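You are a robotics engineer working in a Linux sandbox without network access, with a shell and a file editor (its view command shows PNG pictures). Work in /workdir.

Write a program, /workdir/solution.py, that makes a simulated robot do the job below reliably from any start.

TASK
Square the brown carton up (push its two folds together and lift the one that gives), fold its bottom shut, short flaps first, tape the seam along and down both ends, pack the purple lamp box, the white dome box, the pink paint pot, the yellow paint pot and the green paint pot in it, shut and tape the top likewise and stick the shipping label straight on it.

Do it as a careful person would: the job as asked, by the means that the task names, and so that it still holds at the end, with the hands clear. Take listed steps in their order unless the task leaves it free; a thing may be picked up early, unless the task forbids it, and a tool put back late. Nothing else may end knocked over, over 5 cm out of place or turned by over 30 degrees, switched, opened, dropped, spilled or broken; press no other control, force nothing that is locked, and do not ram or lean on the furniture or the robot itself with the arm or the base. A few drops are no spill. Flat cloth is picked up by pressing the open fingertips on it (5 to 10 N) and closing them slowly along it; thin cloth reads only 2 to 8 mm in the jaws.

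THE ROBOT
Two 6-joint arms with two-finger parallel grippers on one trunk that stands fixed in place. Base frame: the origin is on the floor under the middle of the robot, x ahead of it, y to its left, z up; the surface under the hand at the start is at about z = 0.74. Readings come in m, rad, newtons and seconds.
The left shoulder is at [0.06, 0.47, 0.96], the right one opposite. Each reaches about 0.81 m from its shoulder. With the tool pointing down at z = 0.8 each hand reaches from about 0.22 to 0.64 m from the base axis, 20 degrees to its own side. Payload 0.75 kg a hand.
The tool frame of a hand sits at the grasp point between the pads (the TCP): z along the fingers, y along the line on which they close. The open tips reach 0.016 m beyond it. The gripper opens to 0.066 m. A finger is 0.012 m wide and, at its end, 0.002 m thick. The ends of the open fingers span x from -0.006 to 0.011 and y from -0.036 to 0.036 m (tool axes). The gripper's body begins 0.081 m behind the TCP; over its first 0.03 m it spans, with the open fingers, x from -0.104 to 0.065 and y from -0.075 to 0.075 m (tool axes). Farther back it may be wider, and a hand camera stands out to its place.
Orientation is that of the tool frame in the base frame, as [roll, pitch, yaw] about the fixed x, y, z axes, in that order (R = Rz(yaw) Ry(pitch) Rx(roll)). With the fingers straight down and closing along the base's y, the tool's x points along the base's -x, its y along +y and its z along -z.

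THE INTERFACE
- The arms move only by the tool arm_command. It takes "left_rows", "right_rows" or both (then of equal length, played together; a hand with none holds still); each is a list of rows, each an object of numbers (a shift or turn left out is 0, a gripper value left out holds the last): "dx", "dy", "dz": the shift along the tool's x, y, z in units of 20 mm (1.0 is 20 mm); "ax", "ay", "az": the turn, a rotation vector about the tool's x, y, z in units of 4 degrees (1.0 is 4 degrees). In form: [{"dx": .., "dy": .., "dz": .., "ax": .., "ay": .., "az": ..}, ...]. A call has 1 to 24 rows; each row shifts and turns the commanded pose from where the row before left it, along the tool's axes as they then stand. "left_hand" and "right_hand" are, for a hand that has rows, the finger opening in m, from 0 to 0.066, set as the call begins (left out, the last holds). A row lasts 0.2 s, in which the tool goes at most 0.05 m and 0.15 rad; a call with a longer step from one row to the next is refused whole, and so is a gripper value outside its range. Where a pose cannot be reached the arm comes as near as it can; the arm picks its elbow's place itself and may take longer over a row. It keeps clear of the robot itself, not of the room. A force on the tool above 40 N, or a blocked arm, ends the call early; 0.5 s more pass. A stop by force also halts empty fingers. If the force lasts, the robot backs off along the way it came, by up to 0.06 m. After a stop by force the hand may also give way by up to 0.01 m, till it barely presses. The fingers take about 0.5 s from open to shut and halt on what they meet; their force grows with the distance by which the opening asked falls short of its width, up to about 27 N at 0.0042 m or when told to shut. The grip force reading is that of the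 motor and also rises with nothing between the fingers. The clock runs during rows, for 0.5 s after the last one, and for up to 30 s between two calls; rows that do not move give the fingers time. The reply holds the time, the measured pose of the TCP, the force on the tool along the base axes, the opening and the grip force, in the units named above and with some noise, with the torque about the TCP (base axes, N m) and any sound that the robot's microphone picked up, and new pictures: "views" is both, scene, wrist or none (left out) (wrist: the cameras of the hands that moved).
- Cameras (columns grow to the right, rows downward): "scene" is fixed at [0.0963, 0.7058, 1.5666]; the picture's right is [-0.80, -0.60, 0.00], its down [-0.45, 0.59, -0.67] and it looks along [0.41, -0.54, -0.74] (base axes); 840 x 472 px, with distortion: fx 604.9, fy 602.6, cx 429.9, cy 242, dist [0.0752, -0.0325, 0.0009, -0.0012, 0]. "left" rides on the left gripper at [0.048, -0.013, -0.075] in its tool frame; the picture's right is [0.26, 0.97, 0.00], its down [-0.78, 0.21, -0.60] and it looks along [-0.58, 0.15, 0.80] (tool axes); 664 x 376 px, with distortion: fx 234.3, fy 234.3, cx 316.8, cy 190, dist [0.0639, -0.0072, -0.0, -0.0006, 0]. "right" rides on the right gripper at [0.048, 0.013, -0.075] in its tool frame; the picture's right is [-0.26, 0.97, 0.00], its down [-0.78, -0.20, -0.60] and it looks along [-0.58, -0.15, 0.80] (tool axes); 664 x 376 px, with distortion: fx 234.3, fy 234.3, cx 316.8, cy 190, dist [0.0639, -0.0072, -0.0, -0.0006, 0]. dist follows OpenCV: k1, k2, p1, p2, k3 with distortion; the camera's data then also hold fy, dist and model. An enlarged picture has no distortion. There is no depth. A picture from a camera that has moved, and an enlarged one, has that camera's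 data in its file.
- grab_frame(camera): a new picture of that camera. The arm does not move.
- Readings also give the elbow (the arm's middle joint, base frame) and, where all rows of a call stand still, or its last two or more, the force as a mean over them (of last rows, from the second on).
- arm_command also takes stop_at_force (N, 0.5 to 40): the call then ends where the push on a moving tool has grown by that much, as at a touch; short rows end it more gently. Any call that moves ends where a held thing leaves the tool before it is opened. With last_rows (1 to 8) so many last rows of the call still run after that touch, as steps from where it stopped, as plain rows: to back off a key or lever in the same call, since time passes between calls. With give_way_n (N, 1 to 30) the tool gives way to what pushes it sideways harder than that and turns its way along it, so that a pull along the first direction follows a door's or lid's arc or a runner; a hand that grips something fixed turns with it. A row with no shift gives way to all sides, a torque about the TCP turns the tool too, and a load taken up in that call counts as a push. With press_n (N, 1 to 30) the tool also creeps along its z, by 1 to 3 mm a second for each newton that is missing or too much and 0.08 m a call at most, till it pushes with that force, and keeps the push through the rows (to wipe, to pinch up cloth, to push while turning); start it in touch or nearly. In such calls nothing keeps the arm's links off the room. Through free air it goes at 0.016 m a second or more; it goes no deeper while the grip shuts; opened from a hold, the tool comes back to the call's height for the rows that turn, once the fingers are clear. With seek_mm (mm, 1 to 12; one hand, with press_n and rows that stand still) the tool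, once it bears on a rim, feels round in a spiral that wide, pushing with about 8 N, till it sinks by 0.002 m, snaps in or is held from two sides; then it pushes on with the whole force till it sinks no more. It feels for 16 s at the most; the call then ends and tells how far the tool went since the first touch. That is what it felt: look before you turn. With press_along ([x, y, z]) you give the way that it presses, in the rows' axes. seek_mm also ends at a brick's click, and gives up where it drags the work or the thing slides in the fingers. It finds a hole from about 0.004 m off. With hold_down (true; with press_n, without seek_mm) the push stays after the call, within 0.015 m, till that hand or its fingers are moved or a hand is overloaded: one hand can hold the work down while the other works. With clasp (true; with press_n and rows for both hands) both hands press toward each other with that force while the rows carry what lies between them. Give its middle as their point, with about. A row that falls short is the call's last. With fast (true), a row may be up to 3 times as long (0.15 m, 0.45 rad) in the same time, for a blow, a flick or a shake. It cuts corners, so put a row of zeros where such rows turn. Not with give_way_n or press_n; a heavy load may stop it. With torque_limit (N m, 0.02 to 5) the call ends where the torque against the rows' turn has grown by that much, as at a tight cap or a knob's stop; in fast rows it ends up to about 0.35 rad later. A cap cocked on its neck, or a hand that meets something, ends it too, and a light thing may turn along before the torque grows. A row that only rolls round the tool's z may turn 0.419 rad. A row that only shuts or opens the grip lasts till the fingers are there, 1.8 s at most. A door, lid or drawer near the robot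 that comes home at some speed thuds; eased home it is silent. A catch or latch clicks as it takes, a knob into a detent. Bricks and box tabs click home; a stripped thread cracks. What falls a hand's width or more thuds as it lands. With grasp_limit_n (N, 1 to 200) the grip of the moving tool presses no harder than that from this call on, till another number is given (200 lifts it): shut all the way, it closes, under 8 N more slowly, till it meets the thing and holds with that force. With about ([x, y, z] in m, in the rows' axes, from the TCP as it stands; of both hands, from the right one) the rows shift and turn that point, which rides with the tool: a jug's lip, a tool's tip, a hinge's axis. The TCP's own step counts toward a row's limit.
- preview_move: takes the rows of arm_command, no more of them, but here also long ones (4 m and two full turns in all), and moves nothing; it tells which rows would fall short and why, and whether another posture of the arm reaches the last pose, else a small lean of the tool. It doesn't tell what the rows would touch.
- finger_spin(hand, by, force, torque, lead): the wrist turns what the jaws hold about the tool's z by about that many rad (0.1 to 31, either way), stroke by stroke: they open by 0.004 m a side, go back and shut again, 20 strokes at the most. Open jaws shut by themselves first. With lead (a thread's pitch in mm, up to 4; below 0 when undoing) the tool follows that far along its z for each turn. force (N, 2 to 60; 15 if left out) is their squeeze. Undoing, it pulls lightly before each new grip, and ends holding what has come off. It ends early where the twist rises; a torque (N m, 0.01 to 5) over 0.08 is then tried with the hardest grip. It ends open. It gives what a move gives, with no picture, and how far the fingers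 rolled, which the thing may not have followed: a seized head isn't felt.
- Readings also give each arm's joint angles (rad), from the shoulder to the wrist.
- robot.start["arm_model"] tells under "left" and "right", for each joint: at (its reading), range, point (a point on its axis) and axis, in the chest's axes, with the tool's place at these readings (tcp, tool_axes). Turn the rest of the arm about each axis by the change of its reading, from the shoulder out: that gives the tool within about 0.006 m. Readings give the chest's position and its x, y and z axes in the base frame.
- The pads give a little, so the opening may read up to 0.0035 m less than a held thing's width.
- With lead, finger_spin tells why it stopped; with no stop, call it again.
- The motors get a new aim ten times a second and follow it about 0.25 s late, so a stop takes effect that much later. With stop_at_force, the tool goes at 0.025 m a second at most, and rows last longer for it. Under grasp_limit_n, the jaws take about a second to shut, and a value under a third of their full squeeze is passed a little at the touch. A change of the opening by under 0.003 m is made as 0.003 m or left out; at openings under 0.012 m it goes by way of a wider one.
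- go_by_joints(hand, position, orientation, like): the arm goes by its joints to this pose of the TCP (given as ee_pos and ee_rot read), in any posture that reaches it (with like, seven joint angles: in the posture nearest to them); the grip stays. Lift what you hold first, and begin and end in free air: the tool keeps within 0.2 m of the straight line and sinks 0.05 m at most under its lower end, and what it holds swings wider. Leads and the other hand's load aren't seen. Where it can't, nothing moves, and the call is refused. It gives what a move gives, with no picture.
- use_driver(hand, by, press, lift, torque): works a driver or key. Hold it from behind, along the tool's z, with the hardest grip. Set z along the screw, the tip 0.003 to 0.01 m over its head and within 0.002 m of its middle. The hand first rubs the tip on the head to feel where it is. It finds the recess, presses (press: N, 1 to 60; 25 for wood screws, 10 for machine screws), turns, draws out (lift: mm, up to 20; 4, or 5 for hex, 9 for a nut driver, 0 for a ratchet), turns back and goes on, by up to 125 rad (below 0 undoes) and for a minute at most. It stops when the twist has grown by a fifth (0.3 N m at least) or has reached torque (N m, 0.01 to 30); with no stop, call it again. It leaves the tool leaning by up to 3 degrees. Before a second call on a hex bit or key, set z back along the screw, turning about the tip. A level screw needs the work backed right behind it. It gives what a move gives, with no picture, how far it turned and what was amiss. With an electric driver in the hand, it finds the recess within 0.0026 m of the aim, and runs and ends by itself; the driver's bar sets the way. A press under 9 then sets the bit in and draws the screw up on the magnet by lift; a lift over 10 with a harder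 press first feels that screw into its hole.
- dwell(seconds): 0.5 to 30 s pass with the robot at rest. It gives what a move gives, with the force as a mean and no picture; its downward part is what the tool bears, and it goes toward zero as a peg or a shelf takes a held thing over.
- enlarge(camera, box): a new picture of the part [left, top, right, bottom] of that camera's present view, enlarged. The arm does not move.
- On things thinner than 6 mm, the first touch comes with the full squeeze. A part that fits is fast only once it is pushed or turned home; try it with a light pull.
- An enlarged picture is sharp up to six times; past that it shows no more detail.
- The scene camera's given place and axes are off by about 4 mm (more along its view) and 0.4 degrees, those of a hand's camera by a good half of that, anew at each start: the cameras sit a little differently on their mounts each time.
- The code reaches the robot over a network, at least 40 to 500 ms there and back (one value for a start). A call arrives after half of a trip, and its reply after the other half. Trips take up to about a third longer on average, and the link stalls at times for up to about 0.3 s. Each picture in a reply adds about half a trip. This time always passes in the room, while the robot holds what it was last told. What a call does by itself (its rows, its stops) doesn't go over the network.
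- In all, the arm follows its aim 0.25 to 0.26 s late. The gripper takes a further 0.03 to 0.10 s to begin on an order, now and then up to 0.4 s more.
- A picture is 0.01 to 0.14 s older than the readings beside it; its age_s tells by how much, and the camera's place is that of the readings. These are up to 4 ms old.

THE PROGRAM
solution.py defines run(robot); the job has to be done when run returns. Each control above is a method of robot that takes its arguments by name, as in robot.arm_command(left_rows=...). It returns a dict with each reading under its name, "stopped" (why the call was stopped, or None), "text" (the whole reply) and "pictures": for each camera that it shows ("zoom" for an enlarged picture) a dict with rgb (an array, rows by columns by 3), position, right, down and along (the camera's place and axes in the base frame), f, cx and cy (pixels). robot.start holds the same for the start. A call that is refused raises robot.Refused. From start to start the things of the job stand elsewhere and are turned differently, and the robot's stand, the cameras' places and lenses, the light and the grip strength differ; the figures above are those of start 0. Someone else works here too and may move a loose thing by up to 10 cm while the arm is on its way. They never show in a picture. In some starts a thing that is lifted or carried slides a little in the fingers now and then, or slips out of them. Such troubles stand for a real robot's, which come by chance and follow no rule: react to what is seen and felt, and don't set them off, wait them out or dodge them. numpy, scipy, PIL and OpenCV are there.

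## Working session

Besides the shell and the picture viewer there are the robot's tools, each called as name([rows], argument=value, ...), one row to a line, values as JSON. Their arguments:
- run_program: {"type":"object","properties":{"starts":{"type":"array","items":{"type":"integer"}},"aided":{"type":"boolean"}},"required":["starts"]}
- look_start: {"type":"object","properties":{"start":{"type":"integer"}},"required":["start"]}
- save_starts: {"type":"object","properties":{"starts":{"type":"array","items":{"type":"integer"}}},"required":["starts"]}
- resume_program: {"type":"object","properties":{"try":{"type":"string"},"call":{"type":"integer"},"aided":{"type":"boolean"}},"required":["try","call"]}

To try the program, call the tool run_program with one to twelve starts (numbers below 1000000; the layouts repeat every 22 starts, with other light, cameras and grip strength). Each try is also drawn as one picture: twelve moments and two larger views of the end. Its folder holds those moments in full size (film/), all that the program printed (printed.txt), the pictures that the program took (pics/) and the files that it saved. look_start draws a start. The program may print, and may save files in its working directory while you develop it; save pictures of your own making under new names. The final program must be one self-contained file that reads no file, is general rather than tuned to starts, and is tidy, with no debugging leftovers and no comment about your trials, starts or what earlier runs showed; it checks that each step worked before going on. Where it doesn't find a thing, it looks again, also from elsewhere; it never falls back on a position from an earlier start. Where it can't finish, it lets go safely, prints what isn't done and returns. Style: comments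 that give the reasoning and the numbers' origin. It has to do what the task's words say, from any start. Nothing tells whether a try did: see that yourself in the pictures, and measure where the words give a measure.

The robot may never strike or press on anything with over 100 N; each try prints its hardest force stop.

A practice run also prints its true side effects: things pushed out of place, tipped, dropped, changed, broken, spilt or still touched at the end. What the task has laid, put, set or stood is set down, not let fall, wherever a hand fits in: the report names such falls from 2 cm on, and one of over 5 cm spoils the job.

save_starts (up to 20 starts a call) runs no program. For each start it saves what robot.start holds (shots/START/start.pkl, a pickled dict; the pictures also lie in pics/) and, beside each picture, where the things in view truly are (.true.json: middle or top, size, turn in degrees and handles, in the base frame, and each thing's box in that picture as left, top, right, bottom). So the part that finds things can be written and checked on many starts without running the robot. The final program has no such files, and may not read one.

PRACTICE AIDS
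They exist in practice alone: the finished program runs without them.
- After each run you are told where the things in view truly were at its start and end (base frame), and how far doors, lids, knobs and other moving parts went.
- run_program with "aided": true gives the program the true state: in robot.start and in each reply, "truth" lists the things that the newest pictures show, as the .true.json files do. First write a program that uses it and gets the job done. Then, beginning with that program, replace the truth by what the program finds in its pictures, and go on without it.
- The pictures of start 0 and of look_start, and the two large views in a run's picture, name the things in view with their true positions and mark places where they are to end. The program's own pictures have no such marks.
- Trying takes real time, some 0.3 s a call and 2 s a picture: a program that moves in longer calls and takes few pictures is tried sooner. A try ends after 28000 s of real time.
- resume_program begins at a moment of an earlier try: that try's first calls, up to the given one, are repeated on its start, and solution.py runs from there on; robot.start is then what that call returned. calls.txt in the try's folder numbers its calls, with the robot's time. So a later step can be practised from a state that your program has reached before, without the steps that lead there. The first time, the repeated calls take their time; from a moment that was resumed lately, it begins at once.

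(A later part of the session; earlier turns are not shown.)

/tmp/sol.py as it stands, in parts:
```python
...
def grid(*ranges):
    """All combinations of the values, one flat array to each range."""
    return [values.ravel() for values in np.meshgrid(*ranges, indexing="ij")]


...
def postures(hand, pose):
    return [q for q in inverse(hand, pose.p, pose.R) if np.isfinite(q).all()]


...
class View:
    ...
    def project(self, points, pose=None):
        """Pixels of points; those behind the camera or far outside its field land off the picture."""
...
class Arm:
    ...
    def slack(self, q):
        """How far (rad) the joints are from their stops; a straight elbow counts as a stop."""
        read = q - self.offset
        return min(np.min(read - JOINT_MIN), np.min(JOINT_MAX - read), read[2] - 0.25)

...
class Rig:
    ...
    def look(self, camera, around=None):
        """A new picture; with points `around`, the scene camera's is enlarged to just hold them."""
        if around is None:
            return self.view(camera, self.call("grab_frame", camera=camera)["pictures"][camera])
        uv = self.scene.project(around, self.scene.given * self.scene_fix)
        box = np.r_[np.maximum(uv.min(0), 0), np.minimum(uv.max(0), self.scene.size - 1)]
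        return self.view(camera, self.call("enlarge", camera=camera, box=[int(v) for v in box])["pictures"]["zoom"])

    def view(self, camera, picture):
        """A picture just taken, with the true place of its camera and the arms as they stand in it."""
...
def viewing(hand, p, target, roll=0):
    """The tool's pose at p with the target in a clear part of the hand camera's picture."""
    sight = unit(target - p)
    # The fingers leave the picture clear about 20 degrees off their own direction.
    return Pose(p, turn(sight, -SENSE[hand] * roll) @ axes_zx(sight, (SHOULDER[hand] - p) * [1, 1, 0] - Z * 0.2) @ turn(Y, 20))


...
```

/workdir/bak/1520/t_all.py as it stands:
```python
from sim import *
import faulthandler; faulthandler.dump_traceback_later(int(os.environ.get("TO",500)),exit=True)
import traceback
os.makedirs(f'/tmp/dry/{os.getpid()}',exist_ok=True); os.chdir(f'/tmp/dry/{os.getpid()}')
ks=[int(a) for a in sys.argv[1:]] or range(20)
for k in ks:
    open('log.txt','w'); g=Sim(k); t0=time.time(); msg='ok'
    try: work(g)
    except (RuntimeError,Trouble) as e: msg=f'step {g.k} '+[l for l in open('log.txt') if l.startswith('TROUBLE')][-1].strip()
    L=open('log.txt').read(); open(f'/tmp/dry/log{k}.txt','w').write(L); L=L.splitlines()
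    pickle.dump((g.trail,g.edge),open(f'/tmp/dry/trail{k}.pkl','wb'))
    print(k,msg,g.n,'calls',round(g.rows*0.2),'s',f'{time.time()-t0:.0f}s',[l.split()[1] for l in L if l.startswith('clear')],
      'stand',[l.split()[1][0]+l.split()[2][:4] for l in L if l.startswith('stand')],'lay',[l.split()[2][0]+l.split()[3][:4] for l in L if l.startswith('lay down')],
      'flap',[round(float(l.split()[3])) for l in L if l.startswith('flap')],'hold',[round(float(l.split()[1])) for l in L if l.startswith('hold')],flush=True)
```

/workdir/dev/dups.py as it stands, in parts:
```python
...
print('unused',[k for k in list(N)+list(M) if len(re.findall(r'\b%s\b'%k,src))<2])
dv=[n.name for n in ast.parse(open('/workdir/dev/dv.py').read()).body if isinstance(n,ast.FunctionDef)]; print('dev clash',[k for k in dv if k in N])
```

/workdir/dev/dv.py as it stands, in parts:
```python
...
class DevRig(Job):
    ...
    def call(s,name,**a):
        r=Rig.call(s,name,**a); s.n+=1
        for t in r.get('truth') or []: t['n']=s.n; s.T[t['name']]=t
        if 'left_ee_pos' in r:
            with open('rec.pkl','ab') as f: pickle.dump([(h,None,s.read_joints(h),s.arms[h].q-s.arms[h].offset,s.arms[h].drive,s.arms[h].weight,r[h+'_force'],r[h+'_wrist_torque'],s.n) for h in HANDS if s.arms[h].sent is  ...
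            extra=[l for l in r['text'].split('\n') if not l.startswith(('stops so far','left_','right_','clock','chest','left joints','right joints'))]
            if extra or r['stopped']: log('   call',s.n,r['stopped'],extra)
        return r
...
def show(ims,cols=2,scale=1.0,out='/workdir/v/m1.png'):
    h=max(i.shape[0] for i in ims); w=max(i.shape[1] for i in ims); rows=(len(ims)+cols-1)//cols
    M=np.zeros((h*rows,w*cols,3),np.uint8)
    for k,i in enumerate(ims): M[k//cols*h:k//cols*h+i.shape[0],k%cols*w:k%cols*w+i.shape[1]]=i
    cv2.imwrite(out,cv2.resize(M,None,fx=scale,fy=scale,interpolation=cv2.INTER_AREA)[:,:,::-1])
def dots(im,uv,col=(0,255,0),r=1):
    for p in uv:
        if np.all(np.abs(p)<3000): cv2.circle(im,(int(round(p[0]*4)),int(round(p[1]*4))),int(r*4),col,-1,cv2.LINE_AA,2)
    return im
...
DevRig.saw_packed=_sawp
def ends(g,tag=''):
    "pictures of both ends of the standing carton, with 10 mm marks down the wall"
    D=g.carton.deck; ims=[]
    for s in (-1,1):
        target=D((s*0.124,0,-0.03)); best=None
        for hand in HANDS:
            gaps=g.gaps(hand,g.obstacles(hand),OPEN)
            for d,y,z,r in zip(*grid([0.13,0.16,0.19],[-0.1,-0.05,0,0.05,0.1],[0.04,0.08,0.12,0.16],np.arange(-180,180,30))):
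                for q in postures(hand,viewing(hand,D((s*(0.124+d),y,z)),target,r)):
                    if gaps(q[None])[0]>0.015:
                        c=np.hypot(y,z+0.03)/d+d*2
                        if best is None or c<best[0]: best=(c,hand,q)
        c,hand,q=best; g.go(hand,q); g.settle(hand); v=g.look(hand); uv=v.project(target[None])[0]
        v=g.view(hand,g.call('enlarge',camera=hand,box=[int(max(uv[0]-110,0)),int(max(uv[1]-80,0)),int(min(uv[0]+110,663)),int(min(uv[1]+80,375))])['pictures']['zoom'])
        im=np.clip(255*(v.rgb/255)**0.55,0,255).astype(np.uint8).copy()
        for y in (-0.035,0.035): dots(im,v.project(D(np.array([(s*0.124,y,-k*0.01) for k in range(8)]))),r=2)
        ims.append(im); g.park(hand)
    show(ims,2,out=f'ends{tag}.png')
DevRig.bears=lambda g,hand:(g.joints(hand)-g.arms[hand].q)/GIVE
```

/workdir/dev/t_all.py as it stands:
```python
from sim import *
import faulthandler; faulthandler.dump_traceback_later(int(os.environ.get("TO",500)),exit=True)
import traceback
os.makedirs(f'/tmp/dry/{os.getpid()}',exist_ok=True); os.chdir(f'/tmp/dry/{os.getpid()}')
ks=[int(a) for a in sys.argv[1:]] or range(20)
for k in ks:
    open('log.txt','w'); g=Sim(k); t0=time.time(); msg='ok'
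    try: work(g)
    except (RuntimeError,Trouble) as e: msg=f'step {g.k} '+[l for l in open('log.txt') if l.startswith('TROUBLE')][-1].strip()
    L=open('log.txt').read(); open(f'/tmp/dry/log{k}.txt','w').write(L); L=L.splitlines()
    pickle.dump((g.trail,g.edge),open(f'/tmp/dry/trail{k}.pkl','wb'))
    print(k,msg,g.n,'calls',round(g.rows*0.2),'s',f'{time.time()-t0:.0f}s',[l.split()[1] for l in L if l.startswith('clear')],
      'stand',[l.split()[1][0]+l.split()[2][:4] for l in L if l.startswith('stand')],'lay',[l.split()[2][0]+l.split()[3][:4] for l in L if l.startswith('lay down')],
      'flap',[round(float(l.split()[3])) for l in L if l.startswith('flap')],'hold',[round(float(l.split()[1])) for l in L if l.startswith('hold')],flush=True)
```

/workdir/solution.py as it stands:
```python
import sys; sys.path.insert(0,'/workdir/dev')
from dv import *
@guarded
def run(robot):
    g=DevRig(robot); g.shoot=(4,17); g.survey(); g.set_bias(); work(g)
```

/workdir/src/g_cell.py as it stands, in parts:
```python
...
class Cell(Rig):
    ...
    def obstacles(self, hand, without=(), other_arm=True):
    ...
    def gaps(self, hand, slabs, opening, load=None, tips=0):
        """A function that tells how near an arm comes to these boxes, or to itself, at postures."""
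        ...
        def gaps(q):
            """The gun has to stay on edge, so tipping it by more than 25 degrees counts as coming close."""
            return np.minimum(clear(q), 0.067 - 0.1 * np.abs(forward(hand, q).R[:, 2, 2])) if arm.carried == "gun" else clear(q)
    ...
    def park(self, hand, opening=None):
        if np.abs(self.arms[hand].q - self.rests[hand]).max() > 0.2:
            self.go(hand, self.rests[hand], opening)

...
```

```bash
cd /workdir; cat src/i_square.py src/m_label.py
```

```text
# ----------------------------------------------------------------- squaring
# The flat carton stands open by only 2 degrees, which leaves a push on its folds a lever of
# 3.5 mm, and that only if each fingertip bears with an edge, level with the crease, and the finger
# leans away above it. The left fold's crease is 4 mm over the table, the right one's 10 mm.

TOE, HEEL = vec(-0.0023, 0, 0.016), vec(0.0092, 0, 0.016)     # the corners of the shut fingertips
PAD = vec(0.0035, -OPEN / 2, 0.016)                           # the edge of one open finger's pad
OVERBENT = 135                    # the creases' stop; they keep all but about 42 degrees of a bend that is held


def on_folds(carton, angle, share):
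    """The carton's frame and both tools' poses once it stands open by this angle.

    The left fold makes `share` of the way by which the two folds come together."""
    a = np.radians(angle)
    frame = carton.pose * Pose(np.multiply.outer(share, X) * WIDE * (max(np.cos(a), 0) - max(np.cos(np.radians(carton.opened)), 0)))
    # With its heel on the table the left tip's toe meets the crease; it leans further to keep off the rising wall.
    left = np.radians(np.interp(angle, (FLAT, 21, 65, 90), (24, 27, 38, 48)))
    R = axes_zx((-np.sin(left), -np.cos(left), 0), X)
    toe = vec(LONG / 2 + BOARD * np.sin(a), (HEEL - TOE)[0] * np.sin(left) - BOARD, 0)
    right = np.radians(np.interp(angle, (FLAT, 60, 88, 100), (20, 44, 44, 35)))
    S = axes_zy((np.sin(right), -np.cos(right), 0), X)
    crease = vec(-LONG / 2 - WIDE * np.cos(a), WIDE * np.sin(a), 0)
    return frame, frame * Pose(toe - R @ TOE, R), frame * Pose(crease - S @ PAD, S)


class Squaring(Carrying):

    def plan_squaring(self, reluctance):
        """The carton's frame on its way to a place with room, the left fold's share, and each arm's track.

        reluctance is the price of sliding it at all."""
        carton, fixed = self.carton, self.obstacles("left", ("carton", *ITEMS), other_arm=False)[1:]
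        shifts, turns = (np.arange(-8, 9) * 0.015, np.arange(-4, 5) * 7.0) if carton.opened < 15 else ([0.0], [0.0])
        dx, dy, yaw, share = grid(shifts, shifts, turns, [0.1, 0.4, 0.7, 1.0])
        ways = stack([carton.pose.turned(Z, yaw * t, carton.middle.p).shifted(np.c_[dx, dy, 0 * dx] * t) for t in np.linspace(0, 1, 5)])
        slid = Carton(ways[:, -1], carton.opened)
        tube = on_folds(slid, 90, share)[0]
        middle = tube(Y * WIDE / 2)
        # Standing it up is easiest from about 0.48 m straight ahead.
        price = (((middle[:, 0] - 0.48) / 0.05) ** 2 + (middle[:, 1] / 0.07) ** 2 + (tube.R[:, 0, 0] / 0.4) ** 2
                 + 5 * np.hypot(dx, dy) + np.abs(yaw) / 50 + reluctance * np.any([dx, dy, yaw], 0))
        price[middle[:, 0] < self.edge + 0.1] = np.inf
        angles = np.maximum((0, 35, 65, 90, OVERBENT), carton.opened)
        stages = [on_folds(slid, angle, share) for angle in angles]

        def carton_gaps(poses, angle):
            local = Shape.of(Carton(Pose(), angle).slabs())
            return Shape(poses[:, None](local.p), poses.R[:, None] @ local.R, local.half).gaps(Shape.of(fixed), 0.02)
        # It may lie against a neighbour at first, but must not come any nearer to one.
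        sliding = [carton_gaps(ways[:, step], carton.opened) for step in range(5)]
        price += crowding(np.min(sliding, 0), min(sliding[0][0], 0.01) - 0.002, min(sliding[0][0], 0.015))
        price += crowding(np.min([carton_gaps(stage[0], angle) for stage, angle in zip(stages[2:], angles[2:])], 0), 0.002, 0.015)
        tracks = {}
        for k, (hand, opening, count) in enumerate((("left", 0, 4), ("right", OPEN, 5)), 1):
            ready = stages[0][k].shifted(-SENSE[hand] * 0.012 * stages[0][0].R[..., 0])
            gaps = self.gaps(hand, fixed, opening)
            tracks[hand], price = all_tracks(self.arms[hand], stack([ready.shifted(Z * 0.06), ready] + [stage[k] for stage in stages[1:count]]),
                                             lambda q, step: crowding(gaps(q), 0.005, 0.02), price)
        best = np.argmin(price)
        if not np.isfinite(price[best]):
            raise NoRoom("there is no room to square the carton")
        log("squaring", dx[best], dy[best], yaw[best], share[best], price[best])
        return ways[best], share[best], {hand: track[best] for hand, track in tracks.items()}

    def plan_slide(self, way):
        """Tracks with which both hands, pressed on the flat carton over its lowest wall, lead it along a way."""
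        tracks, room = {}, self.obstacles("left", ("carton", *ITEMS), other_arm=False)
        for hand, spot in (("left", (0.07, 0.0057, 0)), ("right", (-0.09, 0.0099, 0))):
            R = leanings(40, 10, 30)
            R = R[SENSE[hand] * R[:, :, 2] @ way.R[0, :, 0] > 0.15]
            steps = [way[k] * way[0].inv() * touching(way[0](spot), -Z, R) for k in range(len(way.p))]
            steps = [steps[0].shifted(Z * 0.05)] + steps + [steps[-1].shifted(Z * 0.05)]
            gaps = [self.gaps(hand, room + (self.sweep("left", tracks["left"][k], 0) if tracks else []), 0, tips=4) for k in range(len(steps))]
            tracks[hand] = best_track(self.arms[hand], stack(steps), lambda q, k: crowding(gaps[k](q)), 3 * (1 + R[:, 2, 2]))[1]
        return tracks

    def slide_flat(self, way):
        tracks = self.plan_slide(way)
        for hand in HANDS:
            self.go(hand, tracks[hand][0], 0.0)
        self.confirm_carton()
        # The fingertips grip card far better than card grips the table.
        pressed = [[self.arms[hand].pressing(q, -7 * Z) for q in tracks[hand][1:-1]] for hand in HANDS]
        self.move(*([tracks[hand][1], track[0]] for hand, track in zip(HANDS, pressed)), speed=0.05, hold=1)
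        self.move(*(track[1:] for track in pressed), speed=0.05, spin=12, hold=1)
        # The soft arms leave it some degrees short, so they go on by what is seen to be left.
        self.carton = Carton(way[-1], self.carton.opened)
        self.see_carton()
        rest = way[-1] * self.carton.pose.inv()
        log("rest", way[-1].gap(self.carton.pose))
        self.move(*(arm.pressing(arm.solve(rest * forward(hand, tracks[hand][-2])), -7 * Z) for hand, arm in self.arms.items()),
                  speed=0.05, spin=12, hold=1)
        self.move(*(self.at(hand).shifted(Z * 0.05) for hand in HANDS), speed=0.08)
        self.carton = Carton(way[-1], self.carton.opened)
        self.see_carton()
        log("rest", way[-1].gap(self.carton.pose))

    def bear(self, stops, hands=HANDS, **options):
        """Lead the fingertips through stops: the carton's angle, the squeeze between its folds
        (below zero: how many mm they stand off), and the right tip's push down along its wall."""
        ways = {hand: [] for hand in hands}
        for angle, squeeze, down in stops:
            frame, left, right = on_folds(self.carton, angle, self.share)
            line = unit(left(TOE) - right(PAD))
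            wall = frame.R @ turn(Z, -angle) @ X
            if len(hands) == 1:
                line = frame.R @ turn(Z, 90 - angle) @ X
            push, off = max(squeeze, 0) * line, min(squeeze, 0) * line / 1000
            for hand, pose, force, point in (("left", left.shifted(-off * [1, 1, 0]), -push * [1, 1, 0] - 2 * Z, TOE),
                                             ("right", right.shifted(off), push + down * wall, PAD)):
                if hand in hands:
                    arm = self.arms[hand]
                    ways[hand].append(arm.pressing(arm.solve(pose.shifted(Z * self.level[hand]), (ways[hand] or [arm.q])[-1]), force, point))
        self.move(**ways, **{"speed": 0.05, "spin": 20, "hold": 1, **options})
        return np.linalg.norm(self.at("left")(TOE) - self.at("right")(PAD))

    def feel_table(self, ready):
        """Each arm's error in height, from a touch of the table. Near its shoulder an arm is stiff, hence the small steps."""
        lowest, depths = {"left": HEEL, "right": PAD}, dict.fromkeys(HANDS, 0.0)
        level = {hand: ready[hand].shifted(Z * (TABLE - ready[hand](lowest[hand])[2])) for hand in HANDS}
        self.move(*(level[hand].shifted(Z * 0.006) for hand in HANDS), speed=0.06)
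        for _ in range(5):
            self.move(*(level[hand].shifted(-Z * depths[hand]) for hand in HANDS), speed=0.03, hold=1)
            errors = {hand: self.at(hand)(lowest[hand])[2] - TABLE for hand in HANDS}
            log("feel", {hand: (round(depths[hand] * 1000, 1), round(errors[hand] * 1000, 1), self.reply[hand + "_force"]) for hand in HANDS})
            free = [hand for hand in HANDS if errors[hand] + depths[hand] < 0.0022]
            if not free:
                break
            depths.update({hand: max(depths[hand] + 0.001, 0.003 - errors[hand]) for hand in free})
        return errors

    def meet_folds(self, tracks, above):
        """Bring the fingertips to the folds, the right one `above` its crease."""
        ready, flat = {hand: forward(hand, track[1]) for hand, track in tracks.items()}, self.carton.opened
        self.level = self.feel_table(ready)
        # A little low does no harm, while a little high lets the tip ride over the fold.
        self.level["right"] += above - 0.0003
        wanted = ready["right"](PAD)[2] + self.level["right"]
        for again in range(4):
            if again:
                self.level["right"] -= 0.6 * error
                self.bear([(flat, -10, 0)])
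            # Coming from below each time, the joints' friction errs alike each time.
            self.move(right=ready["right"].shifted(Z * (self.level["right"] - 0.004)), speed=0.05)
            self.bear([(flat, -10, 0), (flat, 4, 0)], speed=0.025)
            error = self.at("right")(PAD)[2] - wanted
            log("height", round(error * 1000, 2), self.at("left")(TOE)[2] - self.level["left"], self.reply["left_force"])
            if abs(error) < 0.0008:
                break

    def break_open(self, tracks):
        """Push the folds together and lift the right one till it gives."""
        start = self.carton.opened
        for above, force in ((0, 24), (0.001, 26), (-0.001, 26), (0.002, 27), (0, 28)):
            self.meet_folds(tracks, above)
            flat = self.bear([(start, 15, 0)], speed=0.025)
            log("flat", flat, self.reply["left_force"])
            if abs(flat - LONG - WIDE) > 0.012:
                raise Trouble("a fingertip missed its fold")
            self.bear([(start, force, 0), (8, force, 0)], speed=0.025, hold=2)
            self.note("lifted")
            # If it gave, its folds have come 6.6 mm nearer at 21 degrees; if not, it has only tilted.
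            nearer = flat - self.bear([(14, force - 4, 0), (21, 15, 0)], speed=0.04)
            log("nearer", nearer)
            self.note("21")
            if 0.0035 < nearer < 0.012:
                return
            self.bear([(14, 12, 0), (start, 10, 0), (start, -12, 0)])
            if nearer > 0.012:
                break
        raise Trouble("the carton does not open")

    def open_up(self, share, tracks):
        """Raise the carton to square and beyond, and hold it there till its creases have set."""
        self.share, self.level, start = share, dict.fromkeys(HANDS, 0.0), self.carton.opened
        for hand, opening in zip(HANDS, (0.0, OPEN)):
            self.go(hand, tracks[hand][0], opening)
        self.confirm_carton()
        if start < 15:
            self.break_open(tracks)
        else:
            self.bear([(start, -12, 0)])
        for angles in np.array_split(np.linspace(max(start, 28), 90, 10), 3):
            stops = [(a, np.interp(a, (21, 65), (14, 7)), np.interp(a, (65, 90), (0, 12))) for a in angles]
            try:
                self.bear(stops, speed=0.04)
            except Trouble:           # the left tip has caught on the table
                self.level["left"] += 0.001
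                self.bear(stops[-1:], speed=0.03)
            self.level["left"] += 0.0005
        self.carton = Carton(on_folds(self.carton, 90, share)[0], 90.0)
        self.note("90")
        # Pressed down along its wall, the carton stays put with the right hand alone.
        self.bear([(90, 3, 15)], ["right"])
        self.move(left=self.at("left") * Pose(-Z * 0.07), speed=0.08)
        self.park("left")
        self.bear([(a, 3.5, np.interp(a, (90, 100, 120), (15, 11, 5))) for a in np.linspace(95, OVERBENT + 1, 9)], ["right"])
        self.note("135")
        self.call("dwell", seconds=18)
        # The tip leaves the fold while that still presses on it, or it would drag it too far back.
        self.bear([(128, 0, 4), (118, 0, 2), (108, 0, 0)], ["right"])
        self.note("108")
        self.move(right=self.at("right").shifted(Z * 0.04 - 0.03 * self.carton.pose.R[:, 0]), speed=0.05)
        self.park("right")

    def square(self):
        for reluctance in (1, 5, 15, 50):
            way, share, tracks = self.plan_squaring(reluctance)
            sliding = max(way[0].gap(way[-1])) > 1e-6
            sweep = [slab for k in range(len(way.p)) for slab in Carton(way[k]).slabs()]
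            sweep += Carton(on_folds(Carton(way[-1], self.carton.opened), OVERBENT, share)[0], OVERBENT).slabs() + WORK_SPACE
            for hand, opening in zip(HANDS, (0, OPEN)):
                sweep += self.sweep(hand, np.r_[tracks[hand], self.plan_slide(way)[hand]] if sliding else tracks[hand], opening)
            self.clear(sweep)
            self.save("cleared")
            if not sliding:
                break
            self.slide_flat(way)
        else:
            raise Trouble("the carton does not slide")
        self.save("flat")
        try:
            self.open_up(share, tracks)
        finally:
            self.carton.opened = max(self.carton.opened, 8)        # no longer known to be flat
        self.see_carton()
        if self.carton.opened < 86:
            raise Trouble("the carton sprang back too far")


# ---------------------------------------------------------------- the label

class Labelling(Taping):

    def plan_label(self):
        """The left hand's grip on the label's free end, and its tracks to take the label and to lay it."""
        label, deck, found = self.things["label"], self.carton.deck, []
        on_feeder = self.gaps("left", self.obstacles("left", ["label"], other_arm=False), 0.03, tips=2)
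        on_carton = self.gaps("left", self.obstacles("left", ["label"], other_arm=False), 0.002, tips=3)
        for tilt, skew, roll in zip(*grid([25, 32, 40], [-30, -15, 0, 15, 30], [0, 180])):
            R = turn(Z, skew) @ turn(X, -tilt) @ axes_zy(Y, Z) @ turn(Z, roll)
            grip = tip_at(vec(0, -0.057 + 0.017, 0), R)
            take = (label * grip)[None]
            ready = take.shifted(-0.04 * label.R[:, 1])
            x, y = grid([0.0, 0.02], [-0.043, 0.043])
            lay = deck * Pose(np.c_[x, y, 0 * x + 0.009], turn(Z, 90)) * grip
            try:
                _, pick, one = best_track(self.left, stack([ready.shifted(Z * 0.05), ready, take, take.shifted(Z * 0.06)]),
                                          lambda q, k: crowding(on_feeder(q), 0.001, 0.01))
                i, put, two = best_track(self.left, stack([lay.shifted(Z * 0.1), lay]), lambda q, k: crowding(on_carton(q), 0.0, 0.004),
                                         50 * x, near=pick[0])
                found.append((one + two + (skew / 20) ** 2 + (tilt - 25) / 10, grip, pick, put, lay[i]))
                log("  label", tilt, skew, roll, round(one, 2), round(two, 2), x[i], y[i])
            except Trouble:
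                pass
        if not found:
            raise NoRoom("the label cannot be reached")
        return min(found, key=lambda f: f[0])[1:]

    def label(self):
        if "label" not in self.things:
            self.things["label"] = self.search("label", self.things["feeder"])
        grip, pick, put, lay = self.plan_label()
        deck, goal = self.carton.deck, lay * grip.inv()
        self.go("left", pick[0], 0.03)
        shift = self.see_thing("label", "left")
        ready, take = (shift * forward("left", q) for q in pick[1:3])
        for pose in (ready, take):
            self.move(left=pose, speed=0.05)
            self.settle("left")
        self.grip("left", 0.0)
        self.held("left", "label", "gripped")
        inward = self.things.pop("label").R[:, 1]
        self.move(left=take.shifted(0.02 * Z - 0.01 * inward), speed=0.03)
        self.move(left=take.shifted(0.09 * Z - 0.03 * inward), speed=0.05)
        self.held("left", "label", "lifted")
        self.left.load = [block((-38, 38), (-40, 57), (-60, 0), grip.inv())]
        self.go("left", put[0])
        self.left.load = []
        self.held("left", "label", "over")
        # The label is too thin to be felt, but it can be seen to have left its feeder.
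        feeder = self.things["feeder"]
        seen = find_thing("label", [self.look("scene", Slab(feeder, (0.08, 0.09, 0.02)).corners())], feeder)
        if seen and seen.gap(feeder)[0] < 0.03:
            self.things["label"] = seen
            raise Trouble("the label is still on its feeder")
        self.save("over")
        # It hangs down by about 45 degrees: its far end touches first, and the rest is swung down about that end.
        arc = [lay.shifted(deck.R @ vec(0.097 * (np.cos(a) - 1), 0, 0.097 * np.sin(a) - 0.009 * a)) for a in np.radians([55, 46, 35, 25, 15, 7, 0])]
        self.move(left=arc[0], speed=0.06)
        self.settle("left")
        self.move(left=arc[1:], speed=0.04)
        self.held("left", "label", "laid")
        x, y, _ = deck.inv()(goal.p)
        self.press_on("right", deck, [(x - 0.035, y, 0)], 0.0, 8, self.sweep("left", self.left.q, 0.02), 0.03, self.carton)
        self.grip("left", 0.012)
        self.move(left=lay.shifted(deck.R @ vec(0.04, 0, 0.004)), speed=0.03)
        self.move(left=lay.shifted(deck.R @ vec(0.06, 0, 0.055)), speed=0.06)
        self.park("left")
        for along in (0, 0.038):
            self.let_go("right")
            self.press_on("right", deck, [(x + along, y, 0)], 0.0, 8, [], 0.025, self.carton)
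        self.let_go("right")
        self.park("right")
        self.held("left", "label", "stuck")
        expected = deck * Pose((x, y, 0.001), turn(Z, 90))
        seen = find_thing("label", [self.look("scene", Slab(deck, (0.14, 0.11, 0.01)).corners())], expected)
        log("label", seen and (np.round(deck.inv()(seen.p) * 1000), seen.gap(expected)))
        if not seen or seen.gap(expected)[0] > 0.04:
            raise Trouble("the label is not on the carton")
        self.packed["label"] = deck.inv() * seen
        if seen.gap(expected)[1] > 5:
            print(f"Not done well: the label is {seen.gap(expected)[1]:.0f} degrees askew.")
```

```bash
cd /workdir; python - <<'E'
s=open('dev/dv.py').read()
a=s.index('def ends('); b=s.index('DevRig.bears')
s=s[:a]+'''def ends(g,tag=''):
    "a picture of the far end of the standing carton, with 10 mm marks down the wall"
    D=g.carton.deck; s=-1; hand='right'; target=D((s*0.124,0,-0.03)); Q=[]; C=[]
    for d,y,z,r in zip(*grid([0.13,0.16],[-0.05,0,0.05],[0.04,0.08,0.12],np.arange(-180,180,30))):
        for q in postures(hand,viewing(hand,D((s*(0.124+d),y,z)),target,r)):
            if g.right.slack(q)>0.1: Q.append(q); C.append(np.hypot(y,z+0.03)/d+d*2)
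    Q=np.array(Q); q=Q[np.argmin(np.where(g.gaps(hand,g.obstacles(hand),OPEN)(Q)>0.015,C,9))]
    g.go(hand,q,OPEN); v=g.look(hand); uv=v.project(target[None])[0]
    v=g.view(hand,g.call('enlarge',camera=hand,box=[int(max(uv[0]-90,0)),int(max(uv[1]-70,0)),int(min(uv[0]+90,663)),int(min(uv[1]+70,375))])['pictures']['zoom'])
    im=np.clip(255*(v.rgb/255)**0.55,0,255).astype(np.uint8).copy()
    for y in (-0.035,0.035): dots(im,v.project(D(np.array([(s*0.124,y,-k*0.01) for k in range(8)]))),r=2)
    g.park(hand); show([im],1,out=f'ends{tag}.png')
'''+s[b:]
open('dev/dv.py','w').write(s)
E
sed -i 's/g.shoot=(4,17)/g.shoot=(17,)/' solution.py; cat solution.py; cd dev; timeout 500 python t_all.py 9 2>&1 | tail -5
```

```text
import sys; sys.path.insert(0,'/workdir/dev')
from dv import *
@guarded
def run(robot):
    g=DevRig(robot); g.shoot=(17,); g.survey(); g.set_bias(); work(g)
9 ok 394 calls 759 s 68s ['lamp', 'pink'] stand ['l6.40', 'l0.41'] lay ['l2.63'] flap [8, 7, 1, 1, 5, 6, 1, 2, 1, 2] hold [0, 1, 0, 0, 0, 1, 0, 0, 0]
```

run_program(starts=[43,45,47,48,49,50,52,53,54,55,57,58], aided=true)

```text
start 43: the program ran to its end; ended at 1687 s after 608 calls; force stops 0; side effects: none; picture: runs/100_start43/film.png
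truly, at the start (base frame, m): brown carton middle [0.463, 0.126, 0.742], turned -97.0 degrees; purple lamp box middle [0.345, -0.312, 0.756], turned -99.0 degrees; brown carton inside top [0.419, 0.131, 0.828], turned -97.0 degrees; white dome box middle [0.396, -0.44, 0.76], turned -49.0 degrees; pink paint pot middle [0.528, 0.323, 0.76], turned 8.0 degrees; yellow paint pot middle [0.443, 0.505, 0.76], turned -176.0 degrees; green paint pot middle [0.438, 0.313, 0.76], turned -38.0 degrees; shipping label middle [0.617, 0.406, 0.815], turned -87.0 degrees; brown carton back bottom flap middle [0.35, -0.032, 0.752], turned to 0.0 degrees (shut 90.0, open 0.0); brown carton back wall middle [0.443, -0.043, 0.752], turned to 178.0 degrees (shut 90.0, open 0.0); brown carton back top flap middle [0.536, -0.054, 0.752], turned to 0.0 degrees (shut 90.0, open 0.0); brown carton front bottom flap middle [0.37, 0.137, 0.742], turned to 0.0 degrees (shut 90.0, open 0.0); brown carton left bottom flap middle [0.378, 0.171, 0.749], turned to 0.0 degrees (shut 90.0, open 0.0); brown carton left wall middle [0.468, 0.16, 0.749], turned to 2.0 degrees (shut 90.0, open 0.0); brown carton front top flap middle [0.557, 0.114, 0.742], turned to 0.0 degrees (shut 90.0, open 0.0); brown carton left top flap middle [0.557, 0.15, 0.749], turned to 0.0 degrees (shut 90.0, open 0.0)
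truly, at the end (base frame, m): brown carton middle [0.461, 0.053, 0.792], turned -42.0 degrees; shipping label middle [0.426, 0.018, 0.845], turned -133.0 degrees; brown carton right top flap middle [0.461, -0.063, 0.836], turned to 94.4 degrees (shut 90.0, open 0.0); red tape gun middle [0.58, -0.226, 0.769], turned 11.0 degrees; brown carton back top flap middle [0.372, -0.042, 0.843], turned to 90.0 degrees (shut 90.0, open 0.0); brown carton back wall middle [0.343, -0.075, 0.792], turned to 89.2 degrees (shut 90.0, open 0.0); brown carton right wall middle [0.493, -0.092, 0.792], turned to 90.8 degrees (shut 90.0, open 0.0)
truly, parts that move: brown carton back bottom flap turns from 90 (shut) to 0 (open) degrees: 0 at the start, -2.4 to 90.5 on the way, 90 at the end; brown carton back wall turns from 90 (shut) to 0 (open) degrees: 178 at the start, 45 to 178 on the way, 89.2 at the end; brown carton back top flap turns from 90 (shut) to 0 (open) degrees: 0 at the start, -69.8 to 90.5 on the way, 90 at the end; brown carton front bottom flap turns from 90 (shut) to 0 (open) degrees: 0 at the start, 0 to 90.4 on the way, 90 at the end; brown carton left bottom flap turns from 90 (shut) to 0 (open) degrees: 0 at the start, 0 to 153.7 on the way, 89.7 at the end; brown carton left wall turns from 90 (shut) to 0 (open) degrees: 2 at the start, 2 to 135 on the way, 90.8 at the end; brown carton front top flap turns from 90 (shut) to 0 (open) degrees: 0 at the start, -72.5 to 90.5 on the way, 90.5 at the end; brown carton left top flap turns from 90 (shut) to 0 (open) degrees: 0 at the start, 0 to 155.6 on the way, 95 at the end

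start 45: the program ran to its end; ended at 1551 s after 626 calls; force stops 0; side effects: none; picture: runs/100_start45/film.png
truly, at the start (base frame, m): brown carton middle [0.446, 0.067, 0.742], turned -75.0 degrees; purple lamp box middle [0.281, -0.249, 0.756], turned 82.0 degrees; brown carton inside top [0.403, 0.056, 0.828], turned -75.0 degrees; white dome box middle [0.346, -0.592, 0.76], turned -7.0 degrees; pink paint pot middle [0.437, 0.356, 0.76], turned -90.0 degrees; yellow paint pot middle [0.314, 0.264, 0.76], turned 47.0 degrees; green paint pot middle [0.404, 0.449, 0.76], turned 35.0 degrees; shipping label middle [0.615, 0.227, 0.815], turned -89.0 degrees; brown carton back bottom flap middle [0.4, -0.121, 0.752], turned to 0.0 degrees (shut 90.0, open 0.0); brown carton right bottom flap middle [0.413, -0.154, 0.745], turned to -0.0 degrees (shut 90.0, open 0.0); brown carton back wall middle [0.491, -0.096, 0.752], turned to 178.0 degrees (shut 90.0, open 0.0); label feeder middle [0.641, 0.227, 0.777], turned -89.0 degrees; brown carton front bottom flap middle [0.355, 0.043, 0.742], turned to 0.0 degrees (shut 90.0, open 0.0); brown carton left wall middle [0.437, 0.101, 0.749], turned to 2.0 degrees (shut 90.0, open 0.0); brown carton left top flap middle [0.523, 0.125, 0.749], turned to 0.0 degrees (shut 90.0, open 0.0); brown carton right wall middle [0.5, -0.131, 0.745], turned to 2.0 degrees (shut 90.0, open 0.0)
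truly, at the end (base frame, m): shipping label middle [0.357, -0.026, 0.845], turned -134.0 degrees; red tape gun middle [0.435, -0.432, 0.769], turned 5.0 degrees
truly, parts that move: brown carton back bottom flap turns from 90 (shut) to 0 (open) degrees: 0 at the start, -2.4 to 90.4 on the way, 90 at the end; brown carton right bottom flap turns from 90 (shut) to 0 (open) degrees: -0 at the start, -0 to 152.4 on the way, 89.7 at the end; brown carton back wall turns from 90 (shut) to 0 (open) degrees: 178 at the start, 45 to 178 on the way, 90.9 at the end; brown carton front bottom flap turns from 90 (shut) to 0 (open) degrees: 0 at the start, 0 to 90.5 on the way, 90 at the end; brown carton left wall turns from 90 (shut) to 0 (open) degrees: 2 at the start, 2 to 135 on the way, 89.1 at the end; brown carton left top flap turns from 90 (shut) to 0 (open) degrees: 0 at the start, 0 to 156.8 on the way, 95.7 at the end; brown carton right wall turns from 90 (shut) to 0 (open) degrees: 2 at the start, 2 to 135 on the way, 89.1 at the end; brown carton left bottom flap turns from 90 (shut) to 0 (open) degrees: 0 at the start, 0 to 153.3 on the way, 89.7 at the end
/workdir/dev/dv.py:125: RuntimeWarning: Mean of empty slice.
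  a,b=np.array(a),np.array(b); R=Rotation.align_vectors(b-b.mean(0),a-a.mean(0))[0].as_matrix()
  ret = ret.dtype.type(ret / rcount)

start 47: the program ran to its end; ended at 1441 s after 616 calls; force stops 0; side effects: none; picture: runs/100_start47/film.png
truly, at the start (base frame, m): brown carton middle [0.483, 0.01, 0.742], turned -98.0 degrees; purple lamp box middle [0.393, -0.333, 0.756], turned -62.0 degrees; brown carton inside top [0.439, 0.016, 0.828], turned -98.0 degrees; white dome box middle [0.396, -0.559, 0.76], turned 169.0 degrees; pink paint pot middle [0.464, 0.237, 0.76], turned -103.0 degrees; yellow paint pot middle [0.454, 0.363, 0.76], turned -91.0 degrees; green paint pot middle [0.38, 0.273, 0.76], turned -134.0 degrees; shipping label middle [0.666, 0.187, 0.815], turned -79.0 degrees; brown carton left bottom flap middle [0.399, 0.057, 0.749], turned to 0.0 degrees (shut 90.0, open 0.0); brown carton back bottom flap middle [0.365, -0.145, 0.752], turned to 0.0 degrees (shut 90.0, open 0.0); brown carton front bottom flap middle [0.39, 0.023, 0.742], turned to 0.0 degrees (shut 90.0, open 0.0); brown carton right bottom flap middle [0.364, -0.18, 0.745], turned to -0.0 degrees (shut 90.0, open 0.0); brown carton left wall middle [0.488, 0.044, 0.749], turned to 2.0 degrees (shut 90.0, open 0.0); brown carton back wall middle [0.458, -0.158, 0.752], turned to 178.0 degrees (shut 90.0, open 0.0); brown carton right wall middle [0.453, -0.193, 0.745], turned to 2.0 degrees (shut 90.0, open 0.0); brown carton left top flap middle [0.577, 0.031, 0.749], turned to 0.0 degrees (shut 90.0, open 0.0)
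truly, at the end (base frame, m): brown carton middle [0.475, 0.055, 0.792], turned -43.0 degrees; shipping label middle [0.384, -0.039, 0.845], turned -133.0 degrees
truly, parts that move: brown carton left bottom flap turns from 90 (shut) to 0 (open) degrees: 0 at the start, 0 to 153.8 on the way, 89.7 at the end; brown carton back bottom flap turns from 90 (shut) to 0 (open) degrees: 0 at the start, -2.4 to 90.4 on the way, 90 at the end; brown carton front bottom flap turns from 90 (shut) to 0 (open) degrees: 0 at the start, 0 to 90.4 on the way, 90 at the end; brown carton right bottom flap turns from 90 (shut) to 0 (open) degrees: -0 at the start, -0 to 151.9 on the way, 89.7 at the end; brown carton left wall turns from 90 (shut) to 0 (open) degrees: 2 at the start, 2 to 94 on the way, 88.6 at the end; brown carton back wall turns from 90 (shut) to 0 (open) degrees: 178 at the start, 45 to 178 on the way, 91.4 at the end; brown carton right wall turns from 90 (shut) to 0 (open) degrees: 2 at the start, 2 to 135 on the way, 88.6 at the end; brown carton left top flap turns from 90 (shut) to 0 (open) degrees: 0 at the start, 0 to 157.6 on the way, 96.2 at the end
/workdir/dev/dv.py:125: RuntimeWarning: Mean of empty slice.
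  a,b=np.array(a),np.array(b); R=Rotation.align_vectors(b-b.mean(0),a-a.mean(0))[0].as_matrix()
  ret = ret.dtype.type(ret / rcount)
Trouble: a move was stopped (stopped in row 5 (left hand): the held thing left the tool; the commanded pose is now the measured one).

start 48: the program ran to its end; ended at 1823 s after 714 calls; force stops 0; side effects: none; picture: runs/100_start48/film.png
truly, at the start (base frame, m): brown carton middle [0.457, -0.002, 0.742], turned -104.0 degrees; purple lamp box middle [0.35, -0.338, 0.756], turned 105.0 degrees; brown carton inside top [0.413, 0.009, 0.828], turned -104.0 degrees; white dome box middle [0.393, -0.492, 0.76], turned 2.0 degrees; pink paint pot middle [0.398, 0.329, 0.76], turned 32.0 degrees; yellow paint pot middle [0.552, 0.425, 0.76], turned 156.0 degrees; green paint pot middle [0.443, 0.518, 0.76], turned -97.0 degrees; shipping label middle [0.521, 0.289, 0.815], turned -88.0 degrees; label feeder middle [0.547, 0.29, 0.777], turned -88.0 degrees; brown carton back bottom flap middle [0.326, -0.145, 0.752], turned to 0.0 degrees (shut 90.0, open 0.0); brown carton front bottom flap middle [0.366, 0.02, 0.742], turned to 0.0 degrees (shut 90.0, open 0.0); brown carton left bottom flap middle [0.378, 0.053, 0.749], turned to 0.0 degrees (shut 90.0, open 0.0); brown carton right bottom flap middle [0.321, -0.18, 0.745], turned to -0.0 degrees (shut 90.0, open 0.0); brown carton back wall middle [0.417, -0.167, 0.752], turned to 178.0 degrees (shut 90.0, open 0.0); brown carton left wall middle [0.465, 0.032, 0.749], turned to 2.0 degrees (shut 90.0, open 0.0); brown carton right wall middle [0.409, -0.201, 0.745], turned to 2.0 degrees (shut 90.0, open 0.0)
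truly, at the end (base frame, m): brown carton middle [0.462, 0.063, 0.792], turned -43.0 degrees; shipping label middle [0.373, -0.024, 0.845], turned -132.0 degrees; label feeder middle [0.547, 0.29, 0.777], turned -88.0 degrees; brown carton left top flap middle [0.348, 0.052, 0.835], turned to 95.6 degrees (shut 90.0, open 0.0); brown carton left wall middle [0.316, 0.08, 0.792], turned to 87.9 degrees (shut 90.0, open 0.0)
truly, parts that move: brown carton back bottom flap turns from 90 (shut) to 0 (open) degrees: 0 at the start, -2.5 to 90.4 on the way, 90 at the end; brown carton front bottom flap turns from 90 (shut) to 0 (open) degrees: 0 at the start, 0 to 90.4 on the way, 90 at the end; brown carton left bottom flap turns from 90 (shut) to 0 (open) degrees: 0 at the start, 0 to 153.3 on the way, 89.7 at the end; brown carton right bottom flap turns from 90 (shut) to 0 (open) degrees: -0 at the start, -0 to 152.5 on the way, 89.7 at the end; brown carton back wall turns from 90 (shut) to 0 (open) degrees: 178 at the start, 45 to 178 on the way, 92.1 at the end; brown carton left wall turns from 90 (shut) to 0 (open) degrees: 2 at the start, 2 to 135 on the way, 87.9 at the end; brown carton right wall turns from 90 (shut) to 0 (open) degrees: 2 at the start, 2 to 135 on the way, 87.9 at the end; brown carton right top flap turns from 90 (shut) to 0 (open) degrees: -0 at the start, -0 to 151.8 on the way, 92.3 at the end
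/workdir/dev/dv.py:125: RuntimeWarning: Mean of empty slice.
  a,b=np.array(a),np.array(b); R=Rotation.align_vectors(b-b.mean(0),a-a.mean(0))[0].as_matrix()
  ret = ret.dtype.type(ret / rcount)
Trouble: a fingertip missed its fold.
Trouble: the dome was moved.

start 49: the program ran to its end; ended at 1575 s after 647 calls; force stops 0; side effects: none; picture: runs/100_start49/film.png
truly, at the start (base frame, m): brown carton middle [0.436, 0.017, 0.742], turned -106.0 degrees; purple lamp box middle [0.29, -0.362, 0.756], turned -103.0 degrees; brown carton inside top [0.393, 0.029, 0.828], turned -106.0 degrees; white dome box middle [0.388, -0.519, 0.76], turned 52.0 degrees; pink paint pot middle [0.373, 0.33, 0.76], turned -133.0 degrees; yellow paint pot middle [0.458, 0.497, 0.76], turned 144.0 degrees; green paint pot middle [0.288, 0.194, 0.76], turned 130.0 degrees; shipping label middle [0.497, 0.279, 0.815], turned -93.0 degrees; brown carton back bottom flap middle [0.299, -0.121, 0.752], turned to 0.0 degrees (shut 90.0, open 0.0); label feeder middle [0.523, 0.278, 0.777], turned -93.0 degrees; brown carton back wall middle [0.389, -0.146, 0.752], turned to 178.0 degrees (shut 90.0, open 0.0); brown carton right wall middle [0.379, -0.18, 0.745], turned to 2.0 degrees (shut 90.0, open 0.0); brown carton front bottom flap middle [0.346, 0.043, 0.742], turned to 0.0 degrees (shut 90.0, open 0.0); brown carton back top flap middle [0.479, -0.172, 0.752], turned to 0.0 degrees (shut 90.0, open 0.0); brown carton right top flap middle [0.466, -0.205, 0.745], turned to -0.0 degrees (shut 90.0, open 0.0); brown carton left bottom flap middle [0.359, 0.075, 0.749], turned to 0.0 degrees (shut 90.0, open 0.0)
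truly, at the end (base frame, m): brown carton middle [0.445, 0.055, 0.792], turned -47.0 degrees; shipping label middle [0.345, -0.028, 0.845], turned -137.0 degrees; label feeder middle [0.523, 0.278, 0.777], turned -93.0 degrees; red tape gun middle [0.508, -0.326, 0.769], turned -8.0 degrees; brown carton left top flap middle [0.326, 0.053, 0.836], turned to 93.5 degrees (shut 90.0, open 0.0)
truly, parts that move: brown carton back bottom flap turns from 90 (shut) to 0 (open) degrees: 0 at the start, -2.4 to 90.4 on the way, 90 at the end; brown carton back wall turns from 90 (shut) to 0 (open) degrees: 178 at the start, 45 to 178 on the way, 89.3 at the end; brown carton right wall turns from 90 (shut) to 0 (open) degrees: 2 at the start, 2 to 135 on the way, 90.7 at the end; brown carton front bottom flap turns from 90 (shut) to 0 (open) degrees: 0 at the start, 0 to 90.5 on the way, 90 at the end; brown carton back top flap turns from 90 (shut) to 0 (open) degrees: 0 at the start, -76.2 to 90.5 on the way, 90.3 at the end; brown carton right top flap turns from 90 (shut) to 0 (open) degrees: -0 at the start, -0 to 160.4 on the way, 97.7 at the end; brown carton left bottom flap turns from 90 (shut) to 0 (open) degrees: 0 at the start, 0 to 153.4 on the way, 89.7 at the end; brown carton right bottom flap turns from 90 (shut) to 0 (open) degrees: -0 at the start, -0 to 152.6 on the way, 89.7 at the end
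/workdir/dev/dv.py:125: UserWarning: Optimal rotation is not uniquely or poorly defined for the given sets of vectors.
  a,b=np.array(a),np.array(b); R=Rotation.align_vectors(b-b.mean(0),a-a.mean(0))[0].as_matrix()
Trouble: the carton was moved.
Trouble: the left hand has no hold of the flap.

start 50: the program ran to its end; ended at 1544 s after 601 calls; force stops 0; side effects: none; picture: runs/100_start50/film.png
truly, at the start (base frame, m): brown carton middle [0.46, -0.01, 0.742], turned -93.0 degrees; purple lamp box middle [0.385, -0.452, 0.756], turned -90.0 degrees; brown carton inside top [0.415, -0.008, 0.828], turned -93.0 degrees; white dome box middle [0.57, -0.622, 0.76], turned 157.0 degrees; pink paint pot middle [0.463, 0.227, 0.76], turned 1.0 degrees; yellow paint pot middle [0.402, 0.325, 0.76], turned -61.0 degrees; green paint pot middle [0.514, 0.344, 0.76], turned -67.0 degrees; shipping label middle [0.626, 0.25, 0.815], turned -74.0 degrees; brown carton left bottom flap middle [0.372, 0.03, 0.749], turned to 0.0 degrees (shut 90.0, open 0.0); brown carton left wall middle [0.461, 0.025, 0.749], turned to 2.0 degrees (shut 90.0, open 0.0); brown carton front bottom flap middle [0.366, -0.005, 0.742], turned to 0.0 degrees (shut 90.0, open 0.0); brown carton left top flap middle [0.551, 0.02, 0.749], turned to 0.0 degrees (shut 90.0, open 0.0); brown carton back bottom flap middle [0.357, -0.175, 0.752], turned to 0.0 degrees (shut 90.0, open 0.0); label feeder middle [0.651, 0.258, 0.777], turned -74.0 degrees; brown carton front top flap middle [0.553, -0.015, 0.742], turned to 0.0 degrees (shut 90.0, open 0.0); brown carton back wall middle [0.451, -0.18, 0.752], turned to 178.0 degrees (shut 90.0, open 0.0)
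truly, at the end (base frame, m): brown carton middle [0.476, 0.054, 0.792], turned -42.0 degrees; shipping label middle [0.381, -0.038, 0.845], turned -132.0 degrees; red tape gun middle [0.595, -0.461, 0.769], turned 4.0 degrees; brown carton back top flap middle [0.392, -0.047, 0.843], turned to 90.1 degrees (shut 90.0, open 0.0); brown carton right top flap middle [0.477, -0.066, 0.837], turned to 93.2 degrees (shut 90.0, open 0.0); brown carton back wall middle [0.363, -0.078, 0.792], turned to 92.2 degrees (shut 90.0, open 0.0)
truly, parts that move: brown carton left bottom flap turns from 90 (shut) to 0 (open) degrees: 0 at the start, 0 to 153.7 on the way, 89.7 at the end; brown carton left wall turns from 90 (shut) to 0 (open) degrees: 2 at the start, 2 to 135 on the way, 87.8 at the end; brown carton front bottom flap turns from 90 (shut) to 0 (open) degrees: 0 at the start, 0 to 90.4 on the way, 90 at the end; brown carton left top flap turns from 90 (shut) to 0 (open) degrees: 0 at the start, 0 to 157 on the way, 95.8 at the end; brown carton back bottom flap turns from 90 (shut) to 0 (open) degrees: 0 at the start, -2.5 to 90.4 on the way, 90 at the end; brown carton front top flap turns from 90 (shut) to 0 (open) degrees: 0 at the start, -74.4 to 90.4 on the way, 90.3 at the end; brown carton back wall turns from 90 (shut) to 0 (open) degrees: 178 at the start, 45 to 178 on the way, 92.2 at the end; brown carton back top flap turns from 90 (shut) to 0 (open) degrees: 0 at the start, -70.7 to 90.4 on the way, 90.1 at the end
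Trouble: the pink is not in the left hand as it should be.
Trouble: a move was stopped (stopped in row 7 (left hand): the arm was blocked (hand on something outside); the commanded pose is now the measured one).

start 52: the program ran to its end; ended at 1184 s after 441 calls; force stops 0; side effects: parcel back bottom is still touched; parcel front bottom is still touched; parcel gun is still touched; picture: runs/100_start52/film.png
truly, at the start (base frame, m): brown carton middle [0.397, 0.065, 0.742], turned -82.0 degrees; purple lamp box middle [0.324, -0.292, 0.756], turned 105.0 degrees; brown carton inside top [0.353, 0.059, 0.828], turned -82.0 degrees; white dome box middle [0.456, -0.517, 0.76], turned -38.0 degrees; pink paint pot middle [0.429, 0.338, 0.76], turned -90.0 degrees; yellow paint pot middle [0.479, 0.42, 0.76], turned -90.0 degrees; green paint pot middle [0.34, 0.269, 0.76], turned 149.0 degrees; shipping label middle [0.545, 0.238, 0.815], turned -84.0 degrees; brown carton back bottom flap middle [0.327, -0.116, 0.752], turned to 0.0 degrees (shut 90.0, open 0.0); brown carton back wall middle [0.42, -0.104, 0.752], turned to 178.0 degrees (shut 90.0, open 0.0); brown carton left wall middle [0.392, 0.099, 0.749], turned to 2.0 degrees (shut 90.0, open 0.0); brown carton left bottom flap middle [0.303, 0.087, 0.749], turned to 0.0 degrees (shut 90.0, open 0.0); brown carton left top flap middle [0.481, 0.111, 0.749], turned to 0.0 degrees (shut 90.0, open 0.0); brown carton front bottom flap middle [0.304, 0.052, 0.742], turned to 0.0 degrees (shut 90.0, open 0.0); label feeder middle [0.571, 0.241, 0.777], turned -84.0 degrees; brown carton back top flap middle [0.513, -0.091, 0.752], turned to 0.0 degrees (shut 90.0, open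 0.0)
truly, at the end (base frame, m): brown carton middle [0.306, -0.043, 0.878], turned -46.0 degrees; purple lamp box middle [0.319, -0.293, 0.756], turned 180.0 degrees; brown carton inside top [0.367, 0.018, 0.923], turned -46.0 degrees; white dome box middle [0.456, -0.517, 0.76], turned -38.0 degrees; pink paint pot middle [0.429, 0.338, 0.76], turned -90.0 degrees; yellow paint pot middle [0.479, 0.42, 0.76], turned -90.0 degrees; green paint pot middle [0.291, 0.32, 0.76], turned 154.0 degrees; shipping label middle [0.545, 0.238, 0.815], turned -84.0 degrees; brown carton left bottom flap middle [0.314, 0.071, 0.921], turned to 93.2 degrees (shut 90.0, open 0.0); red tape gun middle [0.563, -0.19, 0.911], turned 132.0 degrees; brown carton left wall middle [0.286, 0.102, 0.875], turned to 87.7 degrees (shut 90.0, open 0.0); brown carton front bottom flap middle [0.336, -0.012, 0.928], turned to 90.3 degrees (shut 90.0, open 0.0); brown carton back bottom flap middle [0.403, 0.044, 0.93], turned to 90.3 degrees (shut 90.0, open 0.0); brown carton back wall middle [0.435, 0.073, 0.88], turned to 92.3 degrees (shut 90.0, open 0.0); brown carton left top flap middle [0.288, 0.101, 0.785], turned to -0.0 degrees (shut 90.0, open 0.0); brown carton back top flap middle [0.436, 0.071, 0.786], turned to 2.6 degrees (shut 90.0, open 0.0)
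truly, parts that move: brown carton back bottom flap turns from 90 (shut) to 0 (open) degrees: 0 at the start, -2.4 to 90.5 on the way, 90.3 at the end; brown carton back wall turns from 90 (shut) to 0 (open) degrees: 178 at the start, 45 to 178 on the way, 92.3 at the end; brown carton left wall turns from 90 (shut) to 0 (open) degrees: 2 at the start, 2 to 135 on the way, 87.7 at the end; brown carton left bottom flap turns from 90 (shut) to 0 (open) degrees: 0 at the start, 0 to 153.7 on the way, 93.2 at the end; brown carton left top flap turns from 90 (shut) to 0 (open) degrees: 0 at the start, 0 to 0 on the way, -0 at the end; brown carton front bottom flap turns from 90 (shut) to 0 (open) degrees: 0 at the start, 0 to 90.5 on the way, 90.3 at the end; brown carton back top flap turns from 90 (shut) to 0 (open) degrees: 0 at the start, 0 to 2.7 on the way, 2.6 at the end; brown carton front top flap turns from 90 (shut) to 0 (open) degrees: 0 at the start, -0.3 to 1.2 on the way, 0.1 at the end
Trouble: the carton was moved.
Trouble: the carton was moved.
Trouble: a move was stopped (stopped in row 7 (right hand): the arm was blocked; the commanded pose is now the measured one).
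Trouble: the tape does not take.
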